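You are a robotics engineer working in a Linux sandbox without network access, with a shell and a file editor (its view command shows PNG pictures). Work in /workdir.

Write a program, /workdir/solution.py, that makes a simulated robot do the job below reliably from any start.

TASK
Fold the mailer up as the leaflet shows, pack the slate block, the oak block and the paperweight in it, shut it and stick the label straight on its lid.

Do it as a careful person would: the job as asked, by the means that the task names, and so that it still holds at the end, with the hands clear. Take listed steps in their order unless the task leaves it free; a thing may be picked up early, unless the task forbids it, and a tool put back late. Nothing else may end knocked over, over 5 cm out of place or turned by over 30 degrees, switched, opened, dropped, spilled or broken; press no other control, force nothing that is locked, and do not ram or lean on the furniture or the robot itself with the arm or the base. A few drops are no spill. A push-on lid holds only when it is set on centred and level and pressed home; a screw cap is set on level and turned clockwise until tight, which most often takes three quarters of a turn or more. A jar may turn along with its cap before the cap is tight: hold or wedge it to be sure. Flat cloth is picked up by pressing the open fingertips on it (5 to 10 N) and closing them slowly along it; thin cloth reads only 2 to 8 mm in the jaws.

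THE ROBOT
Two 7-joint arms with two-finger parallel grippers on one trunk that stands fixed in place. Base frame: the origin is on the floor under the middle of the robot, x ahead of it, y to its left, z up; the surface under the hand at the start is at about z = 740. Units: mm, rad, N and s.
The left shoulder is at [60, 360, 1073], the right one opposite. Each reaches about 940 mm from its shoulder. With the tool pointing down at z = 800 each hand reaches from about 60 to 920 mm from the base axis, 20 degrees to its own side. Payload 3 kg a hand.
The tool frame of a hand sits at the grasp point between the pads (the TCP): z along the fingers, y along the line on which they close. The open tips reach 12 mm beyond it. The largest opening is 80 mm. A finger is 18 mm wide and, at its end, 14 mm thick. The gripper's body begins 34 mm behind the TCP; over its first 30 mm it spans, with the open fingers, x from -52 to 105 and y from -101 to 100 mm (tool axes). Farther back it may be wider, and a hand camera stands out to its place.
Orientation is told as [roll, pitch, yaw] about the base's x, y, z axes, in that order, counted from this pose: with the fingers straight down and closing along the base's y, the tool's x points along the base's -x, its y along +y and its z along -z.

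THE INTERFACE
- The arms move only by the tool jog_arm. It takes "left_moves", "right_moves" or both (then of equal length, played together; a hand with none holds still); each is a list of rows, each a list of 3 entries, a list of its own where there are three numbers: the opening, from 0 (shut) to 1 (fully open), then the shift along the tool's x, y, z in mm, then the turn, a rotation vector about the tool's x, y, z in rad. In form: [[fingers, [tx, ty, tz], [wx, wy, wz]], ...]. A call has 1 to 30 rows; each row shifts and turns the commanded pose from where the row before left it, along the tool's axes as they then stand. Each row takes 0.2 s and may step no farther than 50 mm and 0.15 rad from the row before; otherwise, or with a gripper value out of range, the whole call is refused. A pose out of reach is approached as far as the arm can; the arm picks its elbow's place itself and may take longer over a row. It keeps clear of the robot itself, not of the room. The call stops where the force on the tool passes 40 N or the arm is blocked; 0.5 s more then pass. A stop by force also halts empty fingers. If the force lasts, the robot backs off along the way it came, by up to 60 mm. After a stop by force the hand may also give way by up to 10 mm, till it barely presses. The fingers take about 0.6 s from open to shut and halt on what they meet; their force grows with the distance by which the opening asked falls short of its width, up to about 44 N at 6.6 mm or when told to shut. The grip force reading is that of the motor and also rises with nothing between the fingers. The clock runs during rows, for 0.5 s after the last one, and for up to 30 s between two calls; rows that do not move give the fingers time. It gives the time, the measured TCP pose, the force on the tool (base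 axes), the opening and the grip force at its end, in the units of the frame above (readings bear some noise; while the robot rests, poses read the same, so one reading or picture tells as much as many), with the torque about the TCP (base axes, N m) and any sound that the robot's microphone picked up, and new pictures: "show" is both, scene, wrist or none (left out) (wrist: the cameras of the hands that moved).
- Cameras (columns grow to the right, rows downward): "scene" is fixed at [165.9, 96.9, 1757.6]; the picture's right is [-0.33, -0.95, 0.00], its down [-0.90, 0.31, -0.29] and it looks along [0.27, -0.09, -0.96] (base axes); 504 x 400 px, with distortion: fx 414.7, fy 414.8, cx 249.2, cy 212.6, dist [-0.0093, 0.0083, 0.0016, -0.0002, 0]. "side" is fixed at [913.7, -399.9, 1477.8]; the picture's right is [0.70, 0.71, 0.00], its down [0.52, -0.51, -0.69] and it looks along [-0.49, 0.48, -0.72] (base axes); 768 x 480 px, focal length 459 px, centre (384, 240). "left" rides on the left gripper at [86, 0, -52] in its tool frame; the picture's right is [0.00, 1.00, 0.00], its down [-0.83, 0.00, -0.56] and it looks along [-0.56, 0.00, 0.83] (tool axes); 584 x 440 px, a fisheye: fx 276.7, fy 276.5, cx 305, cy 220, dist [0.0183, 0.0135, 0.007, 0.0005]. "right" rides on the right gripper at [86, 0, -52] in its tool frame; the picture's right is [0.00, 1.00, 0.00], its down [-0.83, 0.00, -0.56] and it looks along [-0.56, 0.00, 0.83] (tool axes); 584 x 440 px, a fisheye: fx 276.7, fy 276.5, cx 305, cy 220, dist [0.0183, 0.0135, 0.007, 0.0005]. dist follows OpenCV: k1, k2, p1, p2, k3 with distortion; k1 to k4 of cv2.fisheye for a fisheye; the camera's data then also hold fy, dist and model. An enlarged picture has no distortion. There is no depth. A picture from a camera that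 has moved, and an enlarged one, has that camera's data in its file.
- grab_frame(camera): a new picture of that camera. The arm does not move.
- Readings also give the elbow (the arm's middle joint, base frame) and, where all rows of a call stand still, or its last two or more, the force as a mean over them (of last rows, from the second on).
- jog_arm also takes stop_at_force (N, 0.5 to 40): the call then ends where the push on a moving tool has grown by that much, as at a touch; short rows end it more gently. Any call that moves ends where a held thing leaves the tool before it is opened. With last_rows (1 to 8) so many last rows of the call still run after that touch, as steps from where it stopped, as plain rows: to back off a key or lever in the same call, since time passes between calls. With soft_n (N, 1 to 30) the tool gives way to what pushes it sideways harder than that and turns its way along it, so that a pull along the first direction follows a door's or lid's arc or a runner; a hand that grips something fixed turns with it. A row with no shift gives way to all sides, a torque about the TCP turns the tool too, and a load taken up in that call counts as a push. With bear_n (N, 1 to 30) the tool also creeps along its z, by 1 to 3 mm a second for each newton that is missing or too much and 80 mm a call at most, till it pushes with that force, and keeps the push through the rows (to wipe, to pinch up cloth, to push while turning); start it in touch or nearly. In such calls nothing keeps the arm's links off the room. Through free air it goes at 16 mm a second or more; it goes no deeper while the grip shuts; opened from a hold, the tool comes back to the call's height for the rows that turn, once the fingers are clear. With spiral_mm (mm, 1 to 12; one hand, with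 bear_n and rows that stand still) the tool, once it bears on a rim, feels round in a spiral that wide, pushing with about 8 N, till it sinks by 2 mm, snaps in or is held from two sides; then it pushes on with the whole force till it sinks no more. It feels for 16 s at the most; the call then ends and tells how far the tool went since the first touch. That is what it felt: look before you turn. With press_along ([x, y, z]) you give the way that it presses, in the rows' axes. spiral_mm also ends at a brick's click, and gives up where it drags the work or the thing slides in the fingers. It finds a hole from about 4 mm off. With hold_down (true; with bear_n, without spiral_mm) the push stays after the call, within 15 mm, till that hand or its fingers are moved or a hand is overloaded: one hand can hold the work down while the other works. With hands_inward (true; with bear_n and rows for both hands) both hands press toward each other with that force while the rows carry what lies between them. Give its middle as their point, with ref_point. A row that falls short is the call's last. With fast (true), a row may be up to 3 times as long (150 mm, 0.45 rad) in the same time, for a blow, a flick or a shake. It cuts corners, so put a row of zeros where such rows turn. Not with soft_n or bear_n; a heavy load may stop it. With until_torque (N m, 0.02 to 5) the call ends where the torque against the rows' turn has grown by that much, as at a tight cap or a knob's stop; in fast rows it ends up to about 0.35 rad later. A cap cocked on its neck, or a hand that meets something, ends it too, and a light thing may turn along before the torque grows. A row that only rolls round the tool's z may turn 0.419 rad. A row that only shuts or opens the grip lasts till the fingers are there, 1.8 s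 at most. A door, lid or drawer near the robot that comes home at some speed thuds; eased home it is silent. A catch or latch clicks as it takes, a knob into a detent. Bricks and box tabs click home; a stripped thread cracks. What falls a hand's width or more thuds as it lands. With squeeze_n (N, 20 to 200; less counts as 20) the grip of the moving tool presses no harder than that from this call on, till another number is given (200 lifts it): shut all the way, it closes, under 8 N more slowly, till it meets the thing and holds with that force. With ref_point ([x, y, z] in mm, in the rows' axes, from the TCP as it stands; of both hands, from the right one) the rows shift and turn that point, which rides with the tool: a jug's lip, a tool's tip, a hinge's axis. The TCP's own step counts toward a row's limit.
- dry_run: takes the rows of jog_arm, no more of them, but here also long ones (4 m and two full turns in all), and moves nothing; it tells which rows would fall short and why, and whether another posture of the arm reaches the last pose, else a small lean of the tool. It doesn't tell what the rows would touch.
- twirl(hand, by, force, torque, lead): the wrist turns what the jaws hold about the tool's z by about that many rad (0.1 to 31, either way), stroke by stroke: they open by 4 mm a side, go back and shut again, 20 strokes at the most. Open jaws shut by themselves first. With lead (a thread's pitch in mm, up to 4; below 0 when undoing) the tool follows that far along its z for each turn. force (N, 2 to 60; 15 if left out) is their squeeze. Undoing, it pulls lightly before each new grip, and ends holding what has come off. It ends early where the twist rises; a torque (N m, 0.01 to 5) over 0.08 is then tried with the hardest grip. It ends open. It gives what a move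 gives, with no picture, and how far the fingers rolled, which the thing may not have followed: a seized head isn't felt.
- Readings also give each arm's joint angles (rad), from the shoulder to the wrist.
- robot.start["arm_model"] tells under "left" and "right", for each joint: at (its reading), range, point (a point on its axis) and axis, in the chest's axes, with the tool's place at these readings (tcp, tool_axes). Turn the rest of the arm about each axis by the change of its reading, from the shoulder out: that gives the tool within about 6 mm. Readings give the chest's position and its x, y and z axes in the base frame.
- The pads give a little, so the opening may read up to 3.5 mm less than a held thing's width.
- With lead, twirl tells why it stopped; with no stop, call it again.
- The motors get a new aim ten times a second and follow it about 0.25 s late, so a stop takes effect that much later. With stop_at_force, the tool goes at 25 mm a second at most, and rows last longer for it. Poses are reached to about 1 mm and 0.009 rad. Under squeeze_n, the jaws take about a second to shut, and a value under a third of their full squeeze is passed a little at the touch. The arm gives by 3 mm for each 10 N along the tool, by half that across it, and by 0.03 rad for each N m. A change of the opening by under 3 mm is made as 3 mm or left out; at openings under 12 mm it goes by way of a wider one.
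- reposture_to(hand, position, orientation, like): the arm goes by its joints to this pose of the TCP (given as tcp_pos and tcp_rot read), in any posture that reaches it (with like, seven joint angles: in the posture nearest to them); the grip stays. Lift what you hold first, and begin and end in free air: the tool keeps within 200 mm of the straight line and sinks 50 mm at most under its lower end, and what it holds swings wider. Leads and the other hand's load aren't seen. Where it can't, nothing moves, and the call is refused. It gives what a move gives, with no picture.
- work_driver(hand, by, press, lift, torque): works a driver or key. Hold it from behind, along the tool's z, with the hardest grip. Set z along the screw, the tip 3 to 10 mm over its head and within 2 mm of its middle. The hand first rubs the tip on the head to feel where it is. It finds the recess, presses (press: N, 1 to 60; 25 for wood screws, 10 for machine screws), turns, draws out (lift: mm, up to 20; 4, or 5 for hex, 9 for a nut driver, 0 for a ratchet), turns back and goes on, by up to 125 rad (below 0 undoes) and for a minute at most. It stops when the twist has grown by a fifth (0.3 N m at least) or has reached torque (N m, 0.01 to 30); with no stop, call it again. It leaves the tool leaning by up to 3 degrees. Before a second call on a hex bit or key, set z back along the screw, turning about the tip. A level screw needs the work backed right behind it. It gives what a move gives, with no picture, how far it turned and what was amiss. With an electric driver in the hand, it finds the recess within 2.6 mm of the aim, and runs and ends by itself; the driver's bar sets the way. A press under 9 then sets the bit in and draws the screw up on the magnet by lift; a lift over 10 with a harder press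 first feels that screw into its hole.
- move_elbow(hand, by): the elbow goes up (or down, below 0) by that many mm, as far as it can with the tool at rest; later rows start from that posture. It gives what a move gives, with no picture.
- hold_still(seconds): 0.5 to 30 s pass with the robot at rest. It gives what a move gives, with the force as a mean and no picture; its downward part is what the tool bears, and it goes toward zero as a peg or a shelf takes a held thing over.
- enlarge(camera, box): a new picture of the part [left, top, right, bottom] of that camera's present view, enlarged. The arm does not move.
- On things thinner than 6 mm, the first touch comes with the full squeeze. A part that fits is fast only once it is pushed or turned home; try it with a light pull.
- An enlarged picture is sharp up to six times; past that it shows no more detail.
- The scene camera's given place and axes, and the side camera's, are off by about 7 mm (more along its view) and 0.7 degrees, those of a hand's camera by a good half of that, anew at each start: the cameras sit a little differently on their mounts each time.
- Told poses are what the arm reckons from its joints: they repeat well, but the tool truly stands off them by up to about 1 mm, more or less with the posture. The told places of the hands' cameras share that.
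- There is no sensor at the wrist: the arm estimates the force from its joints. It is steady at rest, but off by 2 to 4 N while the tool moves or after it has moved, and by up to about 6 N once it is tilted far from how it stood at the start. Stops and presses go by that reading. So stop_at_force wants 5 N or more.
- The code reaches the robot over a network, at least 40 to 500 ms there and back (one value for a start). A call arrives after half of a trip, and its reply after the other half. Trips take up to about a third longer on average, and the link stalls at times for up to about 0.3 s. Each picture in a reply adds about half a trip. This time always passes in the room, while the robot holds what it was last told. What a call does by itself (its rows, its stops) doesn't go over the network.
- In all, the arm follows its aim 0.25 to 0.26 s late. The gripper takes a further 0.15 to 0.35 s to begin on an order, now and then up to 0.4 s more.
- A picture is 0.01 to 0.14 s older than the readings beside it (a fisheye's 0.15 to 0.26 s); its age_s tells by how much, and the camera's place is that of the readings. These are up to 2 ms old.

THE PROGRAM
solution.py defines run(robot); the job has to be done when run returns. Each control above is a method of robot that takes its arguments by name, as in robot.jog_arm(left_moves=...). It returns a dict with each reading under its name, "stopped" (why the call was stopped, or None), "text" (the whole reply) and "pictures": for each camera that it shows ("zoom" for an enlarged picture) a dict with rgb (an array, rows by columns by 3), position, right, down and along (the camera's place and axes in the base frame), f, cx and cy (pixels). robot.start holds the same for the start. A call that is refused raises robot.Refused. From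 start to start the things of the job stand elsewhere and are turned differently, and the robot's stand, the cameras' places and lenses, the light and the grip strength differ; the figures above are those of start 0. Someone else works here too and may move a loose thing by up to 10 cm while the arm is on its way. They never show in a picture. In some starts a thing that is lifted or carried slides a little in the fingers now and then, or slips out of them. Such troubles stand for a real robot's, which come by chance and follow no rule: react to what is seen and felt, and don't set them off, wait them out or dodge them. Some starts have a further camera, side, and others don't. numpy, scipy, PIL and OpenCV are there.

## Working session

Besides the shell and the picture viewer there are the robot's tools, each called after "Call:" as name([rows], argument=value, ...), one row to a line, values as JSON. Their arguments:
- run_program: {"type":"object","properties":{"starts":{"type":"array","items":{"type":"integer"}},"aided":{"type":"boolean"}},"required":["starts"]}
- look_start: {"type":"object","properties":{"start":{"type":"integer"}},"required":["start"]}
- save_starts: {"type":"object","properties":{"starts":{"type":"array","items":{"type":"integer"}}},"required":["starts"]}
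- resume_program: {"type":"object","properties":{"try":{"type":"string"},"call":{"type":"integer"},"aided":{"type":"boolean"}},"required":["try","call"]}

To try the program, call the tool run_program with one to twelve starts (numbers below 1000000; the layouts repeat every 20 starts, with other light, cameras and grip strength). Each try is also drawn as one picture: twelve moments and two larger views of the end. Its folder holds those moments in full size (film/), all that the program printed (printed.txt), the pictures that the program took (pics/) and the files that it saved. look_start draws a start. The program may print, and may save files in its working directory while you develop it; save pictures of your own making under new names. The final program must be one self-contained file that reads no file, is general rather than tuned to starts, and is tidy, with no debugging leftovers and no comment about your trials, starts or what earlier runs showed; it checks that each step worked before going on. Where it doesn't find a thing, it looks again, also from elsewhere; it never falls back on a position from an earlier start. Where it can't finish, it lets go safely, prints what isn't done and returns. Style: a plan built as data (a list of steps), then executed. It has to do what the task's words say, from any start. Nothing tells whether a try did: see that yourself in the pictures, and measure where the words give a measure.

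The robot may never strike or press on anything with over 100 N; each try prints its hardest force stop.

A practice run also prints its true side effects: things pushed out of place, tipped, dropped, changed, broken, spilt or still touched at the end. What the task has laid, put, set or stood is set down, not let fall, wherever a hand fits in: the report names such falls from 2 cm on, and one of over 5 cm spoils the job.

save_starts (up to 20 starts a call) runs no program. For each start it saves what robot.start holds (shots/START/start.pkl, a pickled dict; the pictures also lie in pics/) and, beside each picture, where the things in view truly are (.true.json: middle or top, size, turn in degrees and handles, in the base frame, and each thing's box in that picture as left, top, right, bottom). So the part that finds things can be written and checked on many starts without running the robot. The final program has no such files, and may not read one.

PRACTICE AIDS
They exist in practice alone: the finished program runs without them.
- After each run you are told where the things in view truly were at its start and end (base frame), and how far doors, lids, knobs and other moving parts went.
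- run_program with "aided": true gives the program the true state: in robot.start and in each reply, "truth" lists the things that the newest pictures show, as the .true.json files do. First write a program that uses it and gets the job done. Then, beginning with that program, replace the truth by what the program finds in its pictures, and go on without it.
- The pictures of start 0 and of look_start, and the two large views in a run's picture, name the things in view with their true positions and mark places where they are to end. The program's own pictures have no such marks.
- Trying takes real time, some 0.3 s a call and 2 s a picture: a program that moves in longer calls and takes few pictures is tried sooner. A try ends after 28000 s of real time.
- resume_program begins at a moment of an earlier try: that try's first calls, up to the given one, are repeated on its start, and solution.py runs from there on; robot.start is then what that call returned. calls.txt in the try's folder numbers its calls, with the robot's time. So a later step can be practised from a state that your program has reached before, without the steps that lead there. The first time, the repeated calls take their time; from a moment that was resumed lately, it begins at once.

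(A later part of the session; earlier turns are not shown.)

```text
truly, at the start (base frame, mm): mailer middle [611.0, 207.0, 742.0], turned -100.0 degrees; slate block middle [701.0, -182.0, 748.0], turned -124.0 degrees; mailer inside top [615.0, 207.0, 743.0], turned -100.0 degrees; oak block middle [681.0, -299.0, 748.0], turned -125.0 degrees; paperweight middle [767.0, -47.0, 749.0], turned -128.0 degrees; label middle [755.0, 388.0, 815.0], turned -102.0 degrees; mailer front wall middle [527.0, 222.0, 742.0], turned to 0.0 degrees (shut 90.0, open 0.0); mailer left front ear middle [548.0, 333.0, 742.0], turned to -0.0 degrees (shut 90.0, open 0.0); mailer right front ear middle [509.0, 111.0, 742.0], turned to -0.0 degrees (shut 90.0, open 0.0); mailer left outer wall middle [633.0, 332.0, 742.0], turned to -0.0 degrees (shut 90.0, open 0.0); mailer right outer wall middle [589.0, 82.0, 742.0], turned to -0.0 degrees (shut 90.0, open 0.0); mailer back wall middle [695.0, 193.0, 742.0], turned to -0.0 degrees (shut 90.0, open 0.0); mailer left wall top middle [639.0, 369.0, 742.0], turned to 0.0 degrees (shut 90.0, open 0.0); mailer right wall top middle [583.0, 46.0, 742.0], turned to 0.0 degrees (shut 90.0, open 0.0); polishing cloth middle [585.0, -505.0, 861.0], its own corners [[486.0, -397.0, 861.0], [475.0, -591.0, 861.0], [672.0, -604.0, 862.0], [683.0, -410.0, 862.0]], 100% lying open; mailer left back ear middle [713.0, 304.0, 742.0], turned to 0.0 degrees (shut 90.0, open 0.0)
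truly, at the end (base frame, mm): mailer middle [509.0, 35.0, 741.0], turned -85.0 degrees; slate block middle [503.0, 85.0, 751.0], turned 5.0 degrees; mailer inside top [513.0, 35.0, 743.0], turned -85.0 degrees; oak block middle [505.0, 46.0, 751.0], turned 5.0 degrees; paperweight middle [508.0, -3.0, 752.0], turned -175.0 degrees; label middle [513.0, 18.0, 808.0], turned -86.0 degrees; mailer left wall top middle [501.0, 125.0, 808.0], turned to 93.5 degrees (shut 90.0, open 0.0); polishing cloth middle [585.0, -505.0, 861.0], its own corners [[486.0, -397.0, 861.0], [475.0, -591.0, 861.0], [672.0, -604.0, 862.0], [683.0, -410.0, 862.0]], 100% lying open; mailer left front ear middle [472.0, 122.0, 774.0], turned to 89.5 degrees (shut 90.0, open 0.0); mailer left outer wall middle [501.0, 128.0, 775.0], turned to 89.6 degrees (shut 90.0, open 0.0); mailer left lid wing middle [504.0, 117.0, 782.0], turned to 88.4 degrees (shut 90.0, open 0.0); mailer left inner wall middle [501.0, 121.0, 775.0], turned to 86.5 degrees (shut 90.0, open 0.0); mailer right wall top middle [516.0, -55.0, 808.0], turned to 93.2 degrees (shut 90.0, open 0.0); mailer left back ear middle [529.0, 127.0, 773.0], turned to 89.5 degrees (shut 90.0, open 0.0); mailer right front ear middle [487.0, -57.0, 774.0], turned to 89.5 degrees (shut 90.0, open 0.0); mailer right outer wall middle [517.0, -58.0, 775.0], turned to 89.6 degrees (shut 90.0, open 0.0)
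truly, parts that move: mailer front wall turns from 90 (shut) to 0 (open) degrees: 0 at the start, 0 to 141.1 on the way, 89.3 at the end; mailer left front ear turns from 90 (shut) to 0 (open) degrees: -0 at the start, -12.6 to 160.6 on the way, 89.5 at the end; mailer right front ear turns from 90 (shut) to 0 (open) degrees: -0 at the start, -12.6 to 154.6 on the way, 89.5 at the end; mailer left outer wall turns from 90 (shut) to 0 (open) degrees: -0 at the start, -1 to 90.5 on the way, 89.6 at the end; mailer right outer wall turns from 90 (shut) to 0 (open) degrees: -0 at the start, -0 to 90.4 on the way, 89.6 at the end; mailer back wall turns from 90 (shut) to 0 (open) degrees: -0 at the start, -0.2 to 91.1 on the way, 91.1 at the end; mailer left wall top turns from 90 (shut) to 0 (open) degrees: 0 at the start, -0.6 to 99 on the way, 93.5 at the end; mailer right wall top turns from 90 (shut) to 0 (open) degrees: 0 at the start, 0 to 95 on the way, 93.2 at the end

start 109: the program ran to its end; ended at 1134 s after 518 calls; force stops 0; side effects: none; picture: runs/088_start109/film.png
truly, at the start (base frame, mm): mailer middle [356.0, 194.0, 741.0], turned -97.0 degrees; slate block middle [605.0, -1.0, 748.0], turned -135.0 degrees; mailer inside top [360.0, 193.0, 743.0], turned -97.0 degrees; oak block middle [422.0, -135.0, 748.0], turned 94.0 degrees; paperweight middle [514.0, -164.0, 749.0], turned 42.0 degrees; label middle [448.0, 459.0, 815.0], turned -52.0 degrees; mailer left back ear middle [453.0, 295.0, 741.0], turned to 0.0 degrees (shut 90.0, open 0.0); mailer left outer wall middle [372.0, 320.0, 741.0], turned to -0.0 degrees (shut 90.0, open 0.0); mailer left wall top middle [377.0, 356.0, 741.0], turned to -0.0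 degrees (shut 90.0, open 0.0); mailer left lid wing middle [536.0, 278.0, 741.0], turned to 0.0 degrees (shut 90.0, open 0.0); mailer left inner wall middle [381.0, 392.0, 741.0], turned to -0.0 degrees (shut 90.0, open 0.0); mailer back wall middle [441.0, 183.0, 741.0], turned to -0.0 degrees (shut 90.0, open 0.0); label feeder middle [480.0, 484.0, 777.0], turned -52.0 degrees; mailer left front ear middle [288.0, 316.0, 741.0], turned to -0.0 degrees (shut 90.0, open 0.0); mailer lid middle [523.0, 172.0, 741.0], turned to -0.0 degrees (shut 90.0, open 0.0); mailer right inner wall middle [331.0, -4.0, 741.0], turned to -0.0 degrees (shut 90.0, open 0.0)
truly, at the end (base frame, mm): mailer middle [520.0, 69.0, 741.0], turned -90.0 degrees; slate block middle [680.0, 505.0, 748.0], turned 180.0 degrees; mailer inside top [524.0, 69.0, 743.0], turned -90.0 degrees; oak block middle [252.0, -115.0, 748.0], turned 0.0 degrees; paperweight middle [529.0, -144.0, 749.0], turned -1.0 degrees; label middle [448.0, 459.0, 815.0], turned -52.0 degrees; silver polish tin lid middle [505.0, -400.0, 879.0], turned -90.0 degrees; silver polish tin middle [505.0, -400.0, 870.0], turned -90.0 degrees; polishing cloth middle [335.0, -404.0, 861.0], its own corners [[236.0, -297.0, 861.0], [225.0, -491.0, 861.0], [422.0, -504.0, 862.0], [433.0, -310.0, 862.0]], 100% lying open; lamp plug middle [640.0, -360.0, 932.0], turned 0.0 degrees; mailer left lid wing middle [571.0, 176.0, 858.0], turned to 0.3 degrees (shut 90.0, open 0.0); mailer tuck flap middle [568.0, 69.0, 938.0], turned to 0.0 degrees (shut 90.0, open 0.0); mailer left wall top middle [520.0, 159.0, 809.0], turned to 82.4 degrees (shut 90.0, open 0.0); label feeder middle [480.0, 484.0, 777.0], turned -52.0 degrees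; mailer left front ear middle [491.0, 159.0, 774.0], turned to 89.5 degrees (shut 90.0, open 0.0); mailer left outer wall middle [520.0, 163.0, 775.0], turned to 89.6 degrees (shut 90.0, open 0.0)
truly, parts that move: mailer left back ear turns from 90 (shut) to 0 (open) degrees: 0 at the start, -6.5 to 161.4 on the way, 89.5 at the end; mailer left outer wall turns from 90 (shut) to 0 (open) degrees: -0 at the start, -0.7 to 90.5 on the way, 89.6 at the end; mailer left wall top turns from 90 (shut) to 0 (open) degrees: -0 at the start, -0.7 to 99 on the way, 82.4 at the end; mailer left lid wing turns from 90 (shut) to 0 (open) degrees: 0 at the start, 0 to 0.3 on the way, 0.3 at the end; mailer left inner wall turns from 90 (shut) to 0 (open) degrees: -0 at the start, -0 to 109.3 on the way, 97 at the end; mailer back wall turns from 90 (shut) to 0 (open) degrees: -0 at the start, -0.2 to 90.1 on the way, 89.4 at the end; mailer left front ear turns from 90 (shut) to 0 (open) degrees: -0 at the start, -11.6 to 160.3 on the way, 89.5 at the end; mailer lid turns from 90 (shut) to 0 (open) degrees: -0 at the start, -0 to 15 on the way, 2.4 at the end
Stopped: could not pack the slate block. Not done: pack the slate block, pack the oak block, pack the paperweight, crease the tuck, crease the lid, crease the left wing, crease the right wing, put the wings in, shut the lid, lay the label on, press the label down

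start 110: the program ran to its end; ended at 1414 s after 667 calls; force stops 0; side effects: none; picture: runs/088_start110/film.png
truly, at the start (base frame, mm): mailer middle [387.0, 94.0, 741.0], turned -128.0 degrees; slate block middle [683.0, -135.0, 748.0], turned 97.0 degrees; mailer inside top [390.0, 92.0, 743.0], turned -128.0 degrees; oak block middle [537.0, -265.0, 748.0], turned 153.0 degrees; paperweight middle [552.0, -171.0, 749.0], turned 69.0 degrees; label middle [621.0, 342.0, 815.0], turned -64.0 degrees; mailer left inner wall middle [509.0, 252.0, 741.0], turned to -0.0 degrees (shut 90.0, open 0.0); mailer left wall top middle [487.0, 224.0, 741.0], turned to -0.0 degrees (shut 90.0, open 0.0); mailer left outer wall middle [464.0, 194.0, 741.0], turned to -0.0 degrees (shut 90.0, open 0.0); label feeder middle [658.0, 359.0, 777.0], turned -64.0 degrees; mailer left back ear middle [522.0, 132.0, 741.0], turned to 0.0 degrees (shut 90.0, open 0.0); lamp plug middle [690.0, -460.0, 932.0], turned 0.0 degrees; mailer left front ear middle [390.0, 234.0, 741.0], turned to -0.0 degrees (shut 90.0, open 0.0); mailer left lid wing middle [585.0, 75.0, 741.0], turned to 0.0 degrees (shut 90.0, open 0.0); mailer back wall middle [454.0, 42.0, 741.0], turned to -0.0 degrees (shut 90.0, open 0.0); silver polish tin lid middle [555.0, -500.0, 879.0], turned -90.0 degrees
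truly, at the end (base frame, mm): mailer middle [506.0, 51.0, 741.0], turned -74.0 degrees; slate block middle [486.0, 98.0, 751.0], turned 16.0 degrees; mailer inside top [509.0, 52.0, 743.0], turned -74.0 degrees; oak block middle [497.0, 60.0, 751.0], turned 16.0 degrees; paperweight middle [510.0, 14.0, 752.0], turned 16.0 degrees; label middle [511.0, 36.0, 808.0], turned -74.0 degrees; polishing cloth middle [385.0, -504.0, 861.0], its own corners [[286.0, -397.0, 861.0], [275.0, -591.0, 861.0], [472.0, -604.0, 862.0], [483.0, -410.0, 862.0]], 100% lying open; silver polish tin lid middle [555.0, -500.0, 879.0], turned -90.0 degrees; silver polish tin middle [555.0, -500.0, 870.0], turned -90.0 degrees; mailer left wall top middle [481.0, 138.0, 808.0], turned to 93.4 degrees (shut 90.0, open 0.0); lamp plug middle [690.0, -460.0, 932.0], turned 0.0 degrees; mailer left outer wall middle [480.0, 141.0, 775.0], turned to 89.6 degrees (shut 90.0, open 0.0); mailer left lid wing middle [485.0, 131.0, 782.0], turned to 88.1 degrees (shut 90.0, open 0.0); mailer left inner wall middle [482.0, 135.0, 775.0], turned to 87.0 degrees (shut 90.0, open 0.0); mailer left front ear middle [453.0, 130.0, 774.0], turned to 89.5 degrees (shut 90.0, open 0.0); mailer left back ear middle [508.0, 145.0, 773.0], turned to 89.5 degrees (shut 90.0, open 0.0)
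truly, parts that move: mailer left inner wall turns from 90 (shut) to 0 (open) degrees: -0 at the start, -0.1 to 110.2 on the way, 87 at the end; mailer left wall top turns from 90 (shut) to 0 (open) degrees: -0 at the start, -0.1 to 98.9 on the way, 93.4 at the end; mailer left outer wall turns from 90 (shut) to 0 (open) degrees: -0 at the start, -0.7 to 90.5 on the way, 89.6 at the end; mailer left back ear turns from 90 (shut) to 0 (open) degrees: 0 at the start, -1.2 to 161.4 on the way, 89.5 at the end; mailer left front ear turns from 90 (shut) to 0 (open) degrees: -0 at the start, -9.9 to 160.3 on the way, 89.5 at the end; mailer left lid wing turns from 90 (shut) to 0 (open) degrees: 0 at the start, -1.3 to 92.9 on the way, 88.1 at the end; mailer back wall turns from 90 (shut) to 0 (open) degrees: -0 at the start, -0.2 to 91.2 on the way, 91.1 at the end; mailer tuck flap turns from 90 (shut) to 0 (open) degrees: -0 at the start, -0.4 to 120.2 on the way, 88.1 at the end

start 111: the program ran to its end; ended at 1165 s after 513 calls; force stops 1, the hardest at 40 N; side effects: none; picture: runs/088_start111/film.png
truly, at the start (base frame, mm): mailer middle [350.0, 243.0, 741.0], turned -115.0 degrees; slate block middle [422.0, -46.0, 748.0], turned -8.0 degrees; mailer inside top [354.0, 242.0, 743.0], turned -115.0 degrees; oak block middle [520.0, -85.0, 748.0], turned -6.0 degrees; paperweight middle [509.0, 26.0, 749.0], turned -40.0 degrees; label middle [536.0, 454.0, 815.0], turned -116.0 degrees; mailer left back ear middle [473.0, 311.0, 741.0], turned to 0.0 degrees (shut 90.0, open 0.0); mailer left outer wall middle [403.0, 359.0, 741.0], turned to -0.0 degrees (shut 90.0, open 0.0); mailer left wall top middle [419.0, 392.0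, 741.0], turned to -0.0 degrees (shut 90.0, open 0.0); mailer left inner wall middle [434.0, 425.0, 741.0], turned to -0.0 degrees (shut 90.0, open 0.0); label feeder middle [573.0, 437.0, 777.0], turned -116.0 degrees; mailer left lid wing middle [548.0, 270.0, 741.0], turned to 0.0 degrees (shut 90.0, open 0.0); mailer left front ear middle [322.0, 381.0, 741.0], turned to -0.0 degrees (shut 90.0, open 0.0); mailer back wall middle [428.0, 208.0, 741.0], turned to -0.0 degrees (shut 90.0, open 0.0); mailer lid middle [504.0, 173.0, 741.0], turned to -0.0 degrees (shut 90.0, open 0.0); mailer front wall middle [273.0, 279.0, 741.0], turned to 0.0 degrees (shut 90.0, open 0.0)
truly, at the end (base frame, mm): mailer middle [550.0, 100.0, 741.0], turned -78.0 degrees; slate block middle [604.0, -145.0, 748.0], turned 0.0 degrees; mailer inside top [554.0, 101.0, 743.0], turned -78.0 degrees; oak block middle [306.0, -95.0, 748.0], turned 0.0 degrees; paperweight middle [779.0, 480.0, 749.0], turned 180.0 degrees; label middle [536.0, 470.0, 815.0], turned -123.0 degrees; silver polish tin lid middle [505.0, -400.0, 879.0], turned -90.0 degrees; silver polish tin middle [505.0, -400.0, 870.0], turned -90.0 degrees; polishing cloth middle [335.0, -404.0, 861.0], its own corners [[236.0, -297.0, 861.0], [225.0, -491.0, 861.0], [422.0, -504.0, 862.0], [433.0, -310.0, 862.0]], 100% lying open; lamp plug middle [640.0, -360.0, 932.0], turned 0.0 degrees; mailer left lid wing middle [581.0, 216.0, 858.0], turned to 0.1 degrees (shut 90.0, open 0.0); mailer tuck flap middle [605.0, 112.0, 938.0], turned to 0.5 degrees (shut 90.0, open 0.0); mailer left front ear middle [503.0, 180.0, 774.0], turned to 96.0 degrees (shut 90.0, open 0.0); mailer left inner wall middle [508.0, 296.0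, 742.0], turned to 0.1 degrees (shut 90.0, open 0.0); mailer left wall top middle [516.0, 261.0, 742.0], turned to 0.1 degrees (shut 90.0, open 0.0); mailer lid middle [603.0, 112.0, 858.0], turned to -0.1 degrees (shut 90.0, open 0.0)
truly, parts that move: mailer left back ear turns from 90 (shut) to 0 (open) degrees: 0 at the start, -1.2 to 161.5 on the way, 96.7 at the end; mailer left outer wall turns from 90 (shut) to 0 (open) degrees: -0 at the start, -0 to 0.4 on the way, 0.1 at the end; mailer left wall top turns from 90 (shut) to 0 (open) degrees: -0 at the start, -0 to 0.2 on the way, 0.1 at the end; mailer left inner wall turns from 90 (shut) to 0 (open) degrees: -0 at the start, -0 to 0.2 on the way, 0.1 at the end; mailer left lid wing turns from 90 (shut) to 0 (open) degrees: 0 at the start, 0 to 0.2 on the way, 0.1 at the end; mailer left front ear turns from 90 (shut) to 0 (open) degrees: -0 at the start, -10 to 160.7 on the way, 96 at the end; mailer back wall turns from 90 (shut) to 0 (open) degrees: -0 at the start, -0.2 to 91.3 on the way, 88.5 at the end; mailer lid turns from 90 (shut) to 0 (open) degrees: -0 at the start, -0.6 to 14.7 on the way, -0.1 at the end
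Stopped: could not slide the mailer. Not done: fold the left ears in, raise the left side, roll the left side in, pack the slate block, pack the oak block, pack the paperweight, crease the tuck, crease the lid, crease the left wing, crease the right wing, put the wings in, shut the lid, lay the label on, press the label down

start 114: the program ran to its end; ended at 1518 s after 702 calls; force stops 0; side effects: none; picture: runs/088_start114/film.png
truly, at the start (base frame, mm): mailer middle [364.0, 50.0, 741.0], turned -78.0 degrees; slate block middle [692.0, -154.0, 748.0], turned 94.0 degrees; mailer inside top [368.0, 51.0, 743.0], turned -78.0 degrees; oak block middle [603.0, -119.0, 748.0], turned -155.0 degrees; paperweight middle [684.0, 32.0, 749.0], turned 82.0 degrees; label middle [429.0, 490.0, 815.0], turned -124.0 degrees; label feeder middle [463.0, 468.0, 777.0], turned -124.0 degrees; mailer right lid wing middle [551.0, -18.0, 741.0], turned to 0.0 degrees (shut 90.0, open 0.0); mailer right back ear middle [469.0, -42.0, 741.0], turned to 0.0 degrees (shut 90.0, open 0.0); mailer right inner wall middle [406.0, -145.0, 741.0], turned to -0.0 degrees (shut 90.0, open 0.0); lamp plug middle [690.0, -410.0, 932.0], turned 0.0 degrees; mailer right wall top middle [399.0, -110.0, 741.0], turned to -0.0 degrees (shut 90.0, open 0.0); mailer left lid wing middle [505.0, 190.0, 741.0], turned to 0.0 degrees (shut 90.0, open 0.0); mailer right outer wall middle [391.0, -74.0, 741.0], turned to -0.0 degrees (shut 90.0, open 0.0); silver polish tin lid middle [555.0, -450.0, 879.0], turned -90.0 degrees; mailer lid middle [529.0, 86.0, 741.0], turned to -0.0 degrees (shut 90.0, open 0.0)
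truly, at the end (base frame, mm): mailer middle [480.0, 54.0, 741.0], turned -99.0 degrees; slate block middle [482.0, 106.0, 751.0], turned 171.0 degrees; mailer inside top [483.0, 54.0, 743.0], turned -99.0 degrees; oak block middle [475.0, 66.0, 751.0], turned 171.0 degrees; paperweight middle [469.0, 20.0, 752.0], turned -9.0 degrees; label middle [476.0, 39.0, 808.0], turned -99.0 degrees; polishing cloth middle [385.0, -454.0, 861.0], its own corners [[286.0, -347.0, 861.0], [275.0, -541.0, 861.0], [472.0, -554.0, 862.0], [483.0, -360.0, 862.0]], 100% lying open; silver polish tin lid middle [555.0, -450.0, 879.0], turned -90.0 degrees; silver polish tin middle [555.0, -450.0, 870.0], turned -90.0 degrees; mailer left wall top middle [494.0, 143.0, 808.0], turned to 90.9 degrees (shut 90.0, open 0.0); lamp plug middle [690.0, -410.0, 932.0], turned 0.0 degrees; label feeder middle [463.0, 468.0, 777.0], turned -124.0 degrees; mailer left front ear middle [465.0, 148.0, 774.0], turned to 89.5 degrees (shut 90.0, open 0.0); mailer left outer wall middle [494.0, 147.0, 775.0], turned to 89.6 degrees (shut 90.0, open 0.0); mailer left lid wing middle [495.0, 136.0, 782.0], turned to 88.1 degrees (shut 90.0, open 0.0); mailer left inner wall middle [493.0, 140.0, 776.0], turned to 89.5 degrees (shut 90.0, open 0.0)
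truly, parts that move: mailer right lid wing turns from 90 (shut) to 0 (open) degrees: 0 at the start, -1.3 to 90.4 on the way, 88.1 at the end; mailer right back ear turns from 90 (shut) to 0 (open) degrees: 0 at the start, -4 to 144.4 on the way, 89.5 at the end; mailer right inner wall turns from 90 (shut) to 0 (open) degrees: -0 at the start, -0 to 110 on the way, 89.2 at the end; mailer right wall top turns from 90 (shut) to 0 (open) degrees: -0 at the start, -0.6 to 95 on the way, 91.2 at the end; mailer left lid wing turns from 90 (shut) to 0 (open) degrees: 0 at the start, -5.8 to 91.9 on the way, 88.1 at the end; mailer right outer wall turns from 90 (shut) to 0 (open) degrees: -0 at the start, -0 to 90.4 on the way, 89.6 at the end; mailer lid turns from 90 (shut) to 0 (open) degrees: -0 at the start, -5.1 to 91.5 on the way, 91.5 at the end; mailer left back ear turns from 90 (shut) to 0 (open) degrees: 0 at the start, -1.2 to 161.8 on the way, 89.5 at the end

start 115: the program ran to its end; ended at 61 s after 35 calls; force stops 0; side effects: none; picture: runs/088_start115/film.png
truly, at the start (base frame, mm): mailer middle [375.0, 118.0, 741.0], turned -120.0 degrees; slate block middle [679.0, -91.0, 748.0], turned 163.0 degrees; mailer inside top [378.0, 116.0, 743.0], turned -120.0 degrees; oak block middle [614.0, -231.0, 748.0], turned -137.0 degrees; paperweight middle [527.0, -216.0, 749.0], turned 97.0 degrees; label middle [612.0, 353.0, 815.0], turned -58.0 degrees; mailer right lid wing middle [468.0, -58.0, 741.0], turned to 0.0 degrees (shut 90.0, open 0.0); label feeder middle [646.0, 375.0, 777.0], turned -58.0 degrees; mailer right back ear middle [392.0, -22.0, 741.0], turned to 0.0 degrees (shut 90.0, open 0.0); silver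 polish tin lid middle [555.0, -500.0, 879.0], turned -90.0 degrees; mailer tuck flap middle [590.0, -6.0, 741.0], turned to -0.0 degrees (shut 90.0, open 0.0); silver polish tin middle [555.0, -500.0, 870.0], turned -90.0 degrees; mailer lid middle [521.0, 34.0, 741.0], turned to -0.0 degrees (shut 90.0, open 0.0); mailer left inner wall middle [474.0, 291.0, 741.0], turned to -0.0 degrees (shut 90.0, open 0.0); lamp plug middle [690.0, -460.0, 932.0], turned 0.0 degrees; polishing cloth middle [385.0, -504.0, 861.0], its own corners [[286.0, -397.0, 861.0], [275.0, -591.0, 861.0], [472.0, -604.0, 862.0], [483.0, -410.0, 862.0]], 100% lying open
truly, at the end (base frame, mm): mailer middle [375.0, 118.0, 741.0], turned -120.0 degrees; slate block middle [679.0, -91.0, 748.0], turned 163.0 degrees; mailer inside top [378.0, 116.0, 743.0], turned -120.0 degrees; oak block middle [614.0, -231.0, 748.0], turned -137.0 degrees; paperweight middle [527.0, -216.0, 749.0], turned 97.0 degrees; label middle [612.0, 353.0, 815.0], turned -58.0 degrees; polishing cloth middle [385.0, -504.0, 861.0], its own corners [[286.0, -397.0, 861.0], [275.0, -591.0, 861.0], [472.0, -604.0, 862.0], [483.0, -410.0, 862.0]], 100% lying open; silver polish tin lid middle [555.0, -500.0, 879.0], turned -90.0 degrees; silver polish tin middle [555.0, -500.0, 870.0], turned -90.0 degrees; mailer left inner wall middle [474.0, 291.0, 741.0], turned to -0.0 degrees (shut 90.0, open 0.0); mailer left wall top middle [456.0, 260.0, 741.0], turned to -0.0 degrees (shut 90.0, open 0.0); mailer left outer wall middle [438.0, 228.0, 741.0], turned to -0.0 degrees (shut 90.0, open 0.0); mailer left front ear middle [358.0, 257.0, 741.0], turned to -0.0 degrees (shut 90.0, open 0.0); lamp plug middle [690.0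, -460.0, 932.0], turned 0.0 degrees; mailer left back ear middle [503.0, 174.0, 741.0], turned to 0.0 degrees (shut 90.0, open 0.0); label feeder middle [646.0, 375.0, 777.0], turned -58.0 degrees
truly, parts that move: mailer right lid wing turns from 90 (shut) to 0 (open) degrees: 0 at the start, 0 to 0 on the way, 0 at the end; mailer right back ear turns from 90 (shut) to 0 (open) degrees: 0 at the start, 0 to 0 on the way, 0 at the end; mailer tuck flap turns from 90 (shut) to 0 (open) degrees: -0 at the start, -0 to -0 on the way, -0 at the end; mailer lid turns from 90 (shut) to 0 (open) degrees: -0 at the start, -0 to -0 on the way, -0 at the end; mailer left inner wall turns from 90 (shut) to 0 (open) degrees: -0 at the start, -0 to -0 on the way, -0 at the end; mailer left wall top turns from 90 (shut) to 0 (open) degrees: -0 at the start, -0 to -0 on the way, -0 at the end; mailer left outer wall turns from 90 (shut) to 0 (open) degrees: -0 at the start, -0 to -0 on the way, -0 at the end; mailer left front ear turns from 90 (shut) to 0 (open) degrees: -0 at the start, -0 to -0 on the way, -0 at the end
Stopped: the label feeder is not to be seen. Not done: loosen the front wall, raise the front wall, raise the back wall, fold the right ears in, raise the right side, roll the right side in, fold the left ears in, raise the left side, roll the left side in, pack the slate block, pack the oak block, pack the paperweight, crease the tuck, crease the lid, crease the left wing, crease the right wing, put the wings in, shut the lid, lay the label on, press the label down

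start 116: the program ran to its end; ended at 405 s after 177 calls; force stops 0; side effects: none; picture: runs/088_start116/film.png
truly, at the start (base frame, mm): mailer middle [525.0, 28.0, 741.0], turned -2.0 degrees; slate block middle [704.0, -99.0, 748.0], turned -112.0 degrees; mailer inside top [525.0, 32.0, 743.0], turned -2.0 degrees; oak block middle [647.0, -202.0, 748.0], turned -29.0 degrees; paperweight middle [492.0, -184.0, 749.0], turned -17.0 degrees; label middle [697.0, 447.0, 815.0], turned -111.0 degrees; lamp plug middle [740.0, -460.0, 932.0], turned 0.0 degrees; silver polish tin lid middle [605.0, -500.0, 879.0], turned -90.0 degrees; silver polish tin middle [605.0, -500.0, 870.0], turned -90.0 degrees; polishing cloth middle [435.0, -504.0, 861.0], its own corners [[336.0, -397.0, 861.0], [325.0, -591.0, 861.0], [522.0, -604.0, 862.0], [533.0, -410.0, 862.0]], 100% lying open; label feeder middle [735.0, 433.0, 777.0], turned -111.0 degrees; mailer tuck flap middle [534.0, 276.0, 741.0], turned to -0.0 degrees (shut 90.0, open 0.0); mailer right lid wing middle [638.0, 192.0, 741.0], turned to 0.0 degrees (shut 90.0, open 0.0); mailer lid middle [531.0, 196.0, 741.0], turned to -0.0 degrees (shut 90.0, open 0.0); mailer left lid wing middle [424.0, 200.0, 741.0], turned to 0.0 degrees (shut 90.0, open 0.0); battery middle [483.0, -661.0, 891.0], turned -90.0 degrees
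truly, at the end (base frame, mm): mailer middle [525.0, 30.0, 742.0], turned -1.0 degrees; slate block middle [355.0, -251.0, 748.0], turned -180.0 degrees; mailer inside top [525.0, 34.0, 743.0], turned -1.0 degrees; oak block middle [634.0, -275.0, 748.0], turned 180.0 degrees; paperweight middle [492.0, -184.0, 749.0], turned -17.0 degrees; label middle [697.0, 447.0, 815.0], turned -111.0 degrees; polishing cloth middle [435.0, -504.0, 861.0], its own corners [[336.0, -397.0, 861.0], [325.0, -591.0, 861.0], [522.0, -604.0, 862.0], [533.0, -410.0, 862.0]], 100% lying open; silver polish tin lid middle [605.0, -500.0, 879.0], turned -90.0 degrees; silver polish tin middle [605.0, -500.0, 870.0], turned -90.0 degrees; mailer tuck flap middle [530.0, 278.0, 742.0], turned to -0.0 degrees (shut 90.0, open 0.0); mailer left lid wing middle [422.0, 199.0, 742.0], turned to 0.0 degrees (shut 90.0, open 0.0); mailer lid middle [528.0, 198.0, 742.0], turned to -0.0 degrees (shut 90.0, open 0.0); mailer left back ear middle [414.0, 115.0, 742.0], turned to 0.1 degrees (shut 90.0, open 0.0); lamp plug middle [740.0, -460.0, 932.0], turned 0.0 degrees; mailer back wall middle [527.0, 115.0, 742.0], turned to 0.0 degrees (shut 90.0, open 0.0); mailer left front ear middle [412.0, -24.0, 773.0], turned to -0.9 degrees (shut 90.0, open 0.0)
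truly, parts that move: mailer tuck flap turns from 90 (shut) to 0 (open) degrees: -0 at the start, -0 to -0 on the way, -0 at the end; mailer right lid wing turns from 90 (shut) to 0 (open) degrees: 0 at the start, 0 to 0 on the way, 0 at the end; mailer lid turns from 90 (shut) to 0 (open) degrees: -0 at the start, -0 to -0 on the way, -0 at the end; mailer left lid wing turns from 90 (shut) to 0 (open) degrees: 0 at the start, 0 to 0 on the way, 0 at the end; mailer back wall turns from 90 (shut) to 0 (open) degrees: -0 at the start, -0 to 1 on the way, 0 at the end; mailer left back ear turns from 90 (shut) to 0 (open) degrees: 0 at the start, 0 to 0.1 on the way, 0.1 at the end; mailer left front ear turns from 90 (shut) to 0 (open) degrees: -0 at the start, -10.6 to -0 on the way, -0.9 at the end; mailer right front ear turns from 90 (shut) to 0 (open) degrees: -0 at the start, -10.6 to -0 on the way, -0.9 at the end
Stopped: could not move the paperweight aside. Not done: raise the back wall, fold the right ears in, raise the right side, roll the right side in, fold the left ears in, raise the left side, roll the left side in, pack the slate block, pack the oak block, pack the paperweight, crease the tuck, crease the lid, crease the left wing, crease the right wing, put the wings in, shut the lid, lay the label on, press the label down

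start 118: the program ran to its end; ended at 1470 s after 700 calls; force stops 0; side effects: none; picture: runs/088_start118/film.png
truly, at the start (base frame, mm): mailer middle [523.0, 149.0, 741.0], turned -88.0 degrees; slate block middle [814.0, -150.0, 748.0], turned -90.0 degrees; mailer inside top [527.0, 149.0, 743.0], turned -88.0 degrees; oak block middle [659.0, -68.0, 748.0], turned -178.0 degrees; paperweight middle [729.0, -253.0, 749.0], turned -1.0 degrees; label middle [647.0, 379.0, 815.0], turned -83.0 degrees; label feeder middle [687.0, 384.0, 777.0], turned -83.0 degrees; mailer left back ear middle [602.0, 264.0, 741.0], turned to 0.0 degrees (shut 90.0, open 0.0); mailer left wall top middle [517.0, 312.0, 741.0], turned to -0.0 degrees (shut 90.0, open 0.0); mailer left outer wall middle [518.0, 275.0, 741.0], turned to -0.0 degrees (shut 90.0, open 0.0); mailer right inner wall middle [531.0, -51.0, 741.0], turned to -0.0 degrees (shut 90.0, open 0.0); mailer left inner wall middle [516.0, 348.0, 741.0], turned to -0.0 degrees (shut 90.0, open 0.0); mailer left lid wing middle [687.0, 261.0, 741.0], turned to 0.0 degrees (shut 90.0, open 0.0); mailer right wall top middle [529.0, -15.0, 741.0], turned to -0.0 degrees (shut 90.0, open 0.0); polishing cloth middle [535.0, -455.0, 861.0], its own corners [[436.0, -347.0, 861.0], [425.0, -541.0, 861.0], [622.0, -554.0, 862.0], [633.0, -360.0, 862.0]], 100% lying open; mailer back wall middle [608.0, 152.0, 741.0], turned to -0.0 degrees (shut 90.0, open 0.0)
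truly, at the end (base frame, mm): mailer middle [475.0, 84.0, 741.0], turned -87.0 degrees; slate block middle [464.0, 135.0, 751.0], turned 2.0 degrees; mailer inside top [479.0, 84.0, 743.0], turned -87.0 degrees; oak block middle [467.0, 96.0, 751.0], turned 3.0 degrees; paperweight middle [470.0, 47.0, 752.0], turned 3.0 degrees; label middle [477.0, 66.0, 808.0], turned -87.0 degrees; polishing cloth middle [535.0, -455.0, 861.0], its own corners [[436.0, -347.0, 861.0], [425.0, -541.0, 861.0], [622.0, -554.0, 862.0], [633.0, -360.0, 862.0]], 100% lying open; mailer left wall top middle [470.0, 174.0, 808.0], turned to 92.8 degrees (shut 90.0, open 0.0); mailer left lid wing middle [472.0, 166.0, 782.0], turned to 88.1 degrees (shut 90.0, open 0.0); mailer left outer wall middle [470.0, 177.0, 775.0], turned to 89.6 degrees (shut 90.0, open 0.0); mailer left front ear middle [441.0, 172.0, 774.0], turned to 89.5 degrees (shut 90.0, open 0.0); mailer left inner wall middle [470.0, 170.0, 776.0], turned to 87.6 degrees (shut 90.0, open 0.0); mailer left back ear middle [498.0, 175.0, 773.0], turned to 89.5 degrees (shut 90.0, open 0.0); mailer lid middle [475.0, 84.0, 806.0], turned to 91.5 degrees (shut 90.0, open 0.0); silver polish tin lid middle [705.0, -450.0, 879.0], turned -90.0 degrees; silver polish tin middle [705.0, -450.0, 870.0], turned -90.0 degrees
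truly, parts that move: mailer left back ear turns from 90 (shut) to 0 (open) degrees: 0 at the start, -1 to 161 on the way, 89.5 at the end; mailer left wall top turns from 90 (shut) to 0 (open) degrees: -0 at the start, -0.3 to 99.1 on the way, 92.8 at the end; mailer left outer wall turns from 90 (shut) to 0 (open) degrees: -0 at the start, -1.6 to 90.5 on the way, 89.6 at the end; mailer right inner wall turns from 90 (shut) to 0 (open) degrees: -0 at the start, -0 to 109.6 on the way, 87.1 at the end; mailer left inner wall turns from 90 (shut) to 0 (open) degrees: -0 at the start, -0.3 to 109.6 on the way, 87.6 at the end; mailer left lid wing turns from 90 (shut) to 0 (open) degrees: 0 at the start, -5.6 to 92 on the way, 88.1 at the end; mailer right wall top turns from 90 (shut) to 0 (open) degrees: -0 at the start, -0.6 to 95.1 on the way, 93.3 at the end; mailer back wall turns from 90 (shut) to 0 (open) degrees: -0 at the start, -0.2 to 91.2 on the way, 91.1 at the end

start 119: the program ran to its end; ended at 495 s after 266 calls; force stops 2, the hardest at 40 N; side effects: none; picture: runs/088_start119/film.png
truly, at the start (base frame, mm): mailer middle [381.0, 53.0, 741.0], turned -71.0 degrees; slate block middle [643.0, -136.0, 748.0], turned 156.0 degrees; mailer inside top [385.0, 54.0, 743.0], turned -71.0 degrees; oak block middle [552.0, -152.0, 748.0], turned -166.0 degrees; paperweight middle [321.0, -218.0, 749.0], turned -45.0 degrees; label middle [545.0, 410.0, 815.0], turned -78.0 degrees; lamp plug middle [690.0, -460.0, 932.0], turned 0.0 degrees; silver polish tin lid middle [555.0, -500.0, 879.0], turned -90.0 degrees; silver polish tin middle [555.0, -500.0, 870.0], turned -90.0 degrees; mailer left lid wing middle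 [506.0, 207.0, 741.0], turned to 0.0 degrees (shut 90.0, open 0.0); label feeder middle [584.0, 418.0, 777.0], turned -78.0 degrees; mailer tuck flap middle [616.0, 132.0, 741.0], turned to -0.0 degrees (shut 90.0, open 0.0); mailer lid middle [540.0, 106.0, 741.0], turned to -0.0 degrees (shut 90.0, open 0.0); mailer right inner wall middle [444.0, -137.0, 741.0], turned to -0.0 degrees (shut 90.0, open 0.0); polishing cloth middle [385.0, -504.0, 861.0], its own corners [[286.0, -397.0, 861.0], [275.0, -591.0, 861.0], [472.0, -604.0, 862.0], [483.0, -410.0, 862.0]], 100% lying open; mailer left back ear middle [424.0, 186.0, 741.0], turned to 0.0 degrees (shut 90.0, open 0.0)
truly, at the end (base frame, mm): mailer middle [479.0, -26.0, 742.0], turned -88.0 degrees; slate block middle [630.0, -225.0, 748.0], turned 0.0 degrees; mailer inside top [483.0, -26.0, 743.0], turned -88.0 degrees; oak block middle [732.0, -250.0, 748.0], turned -180.0 degrees; paperweight middle [321.0, -218.0, 749.0], turned -45.0 degrees; label middle [545.0, 410.0, 815.0], turned -78.0 degrees; polishing cloth middle [385.0, -504.0, 861.0], its own corners [[286.0, -397.0, 861.0], [275.0, -591.0, 861.0], [472.0, -604.0, 862.0], [483.0, -410.0, 862.0]], 100% lying open; silver polish tin lid middle [555.0, -500.0, 879.0], turned -90.0 degrees; silver polish tin middle [555.0, -500.0, 870.0], turned -90.0 degrees; mailer right front ear middle [418.0, -141.0, 771.0], turned to -0.9 degrees (shut 90.0, open 0.0); mailer right inner wall middle [486.0, -226.0, 743.0], turned to 0.8 degrees (shut 90.0, open 0.0); mailer right wall top middle [484.0, -190.0, 742.0], turned to 0.8 degrees (shut 90.0, open 0.0); label feeder middle [584.0, 418.0, 777.0], turned -78.0 degrees; lamp plug middle [690.0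, -460.0, 932.0], turned 0.0 degrees; mailer right outer wall middle [483.0, -153.0, 742.0], turned to 0.3 degrees (shut 90.0, open 0.0); mailer left inner wall middle [472.0, 173.0, 742.0], turned to 0.1 degrees (shut 90.0, open 0.0)
truly, parts that move: mailer left lid wing turns from 90 (shut) to 0 (open) degrees: 0 at the start, 0 to 0.6 on the way, 0.6 at the end; mailer tuck flap turns from 90 (shut) to 0 (open) degrees: -0 at the start, -0 to -0 on the way, -0 at the end; mailer lid turns from 90 (shut) to 0 (open) degrees: -0 at the start, -0 to 0.7 on the way, 0.1 at the end; mailer right inner wall turns from 90 (shut) to 0 (open) degrees: -0 at the start, -0 to 0.8 on the way, 0.8 at the end; mailer left back ear turns from 90 (shut) to 0 (open) degrees: 0 at the start, 0 to 0.2 on the way, 0.2 at the end; mailer right wall top turns from 90 (shut) to 0 (open) degrees: -0 at the start, -0 to 0.8 on the way, 0.8 at the end; mailer left inner wall turns from 90 (shut) to 0 (open) degrees: -0 at the start, -0 to 0.1 on the way, 0.1 at the end; mailer left wall top turns from 90 (shut) to 0 (open) degrees: -0 at the start, -0 to 0.1 on the way, 0.1 at the end
Stopped: could not raise the front wall. Not done: raise the front wall, raise the back wall, fold the right ears in, raise the right side, roll the right side in, fold the left ears in, raise the left side, roll the left side in, pack the slate block, pack the oak block, pack the paperweight, crease the tuck, crease the lid, crease the left wing, crease the right wing, put the wings in, shut the lid, lay the label on, press the label down
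```

```bash
cd /workdir && ls && wc -l src/* && ls runs | tail -20 && cat tmp/lg.sh
```

```text
__pycache__
aid.sh
chk.py
dev.sh
exp.sh
fake.py
fakeall.sh
final.sh
kin.py
lib.py
old
pics
runs
shots
solution.py
src
start0
tmp
vis0.py
   272 src/10_geo.py
   140 src/15_model.py
   151 src/20_steps.py
    71 src/25_arms.py
   252 src/30_vision.py
   256 src/35_eyes.py
   359 src/40_folds.py
   111 src/45_pack.py
   250 src/50_plan.py
   157 src/60_job.py
  2019 total
084_start41
084_start44
085_start1
085_start2
085_start3
085_start5
086_start14
087_start14
088_start100
088_start104
088_start106
088_start107
088_start109
088_start110
088_start111
088_start114
088_start115
088_start116
088_start118
088_start119
#!/bin/bash
# lg.sh run [from to [width]]
f=$(ls -d /workdir/runs/$1*/log.txt | head -1)
if [ -z "$2" ]; then grep -E ' > |SETBACK|DEVI|^END|^STOPPED' $f | sed 's/stopped in row//; s/the force on the tool passed its limit/FORCE/; s/(the readings.*//' | cut -c1-170
else awk -v a=$2 -v b=$3 '$1+0>=a && $1+0<=b && /^  [0-9]/' $f | sed 's/ jog_//; s/the force on the tool passed its limit/FORCE/; s/(the readings.*//' | cut -c1-${4:-170}; fi
```

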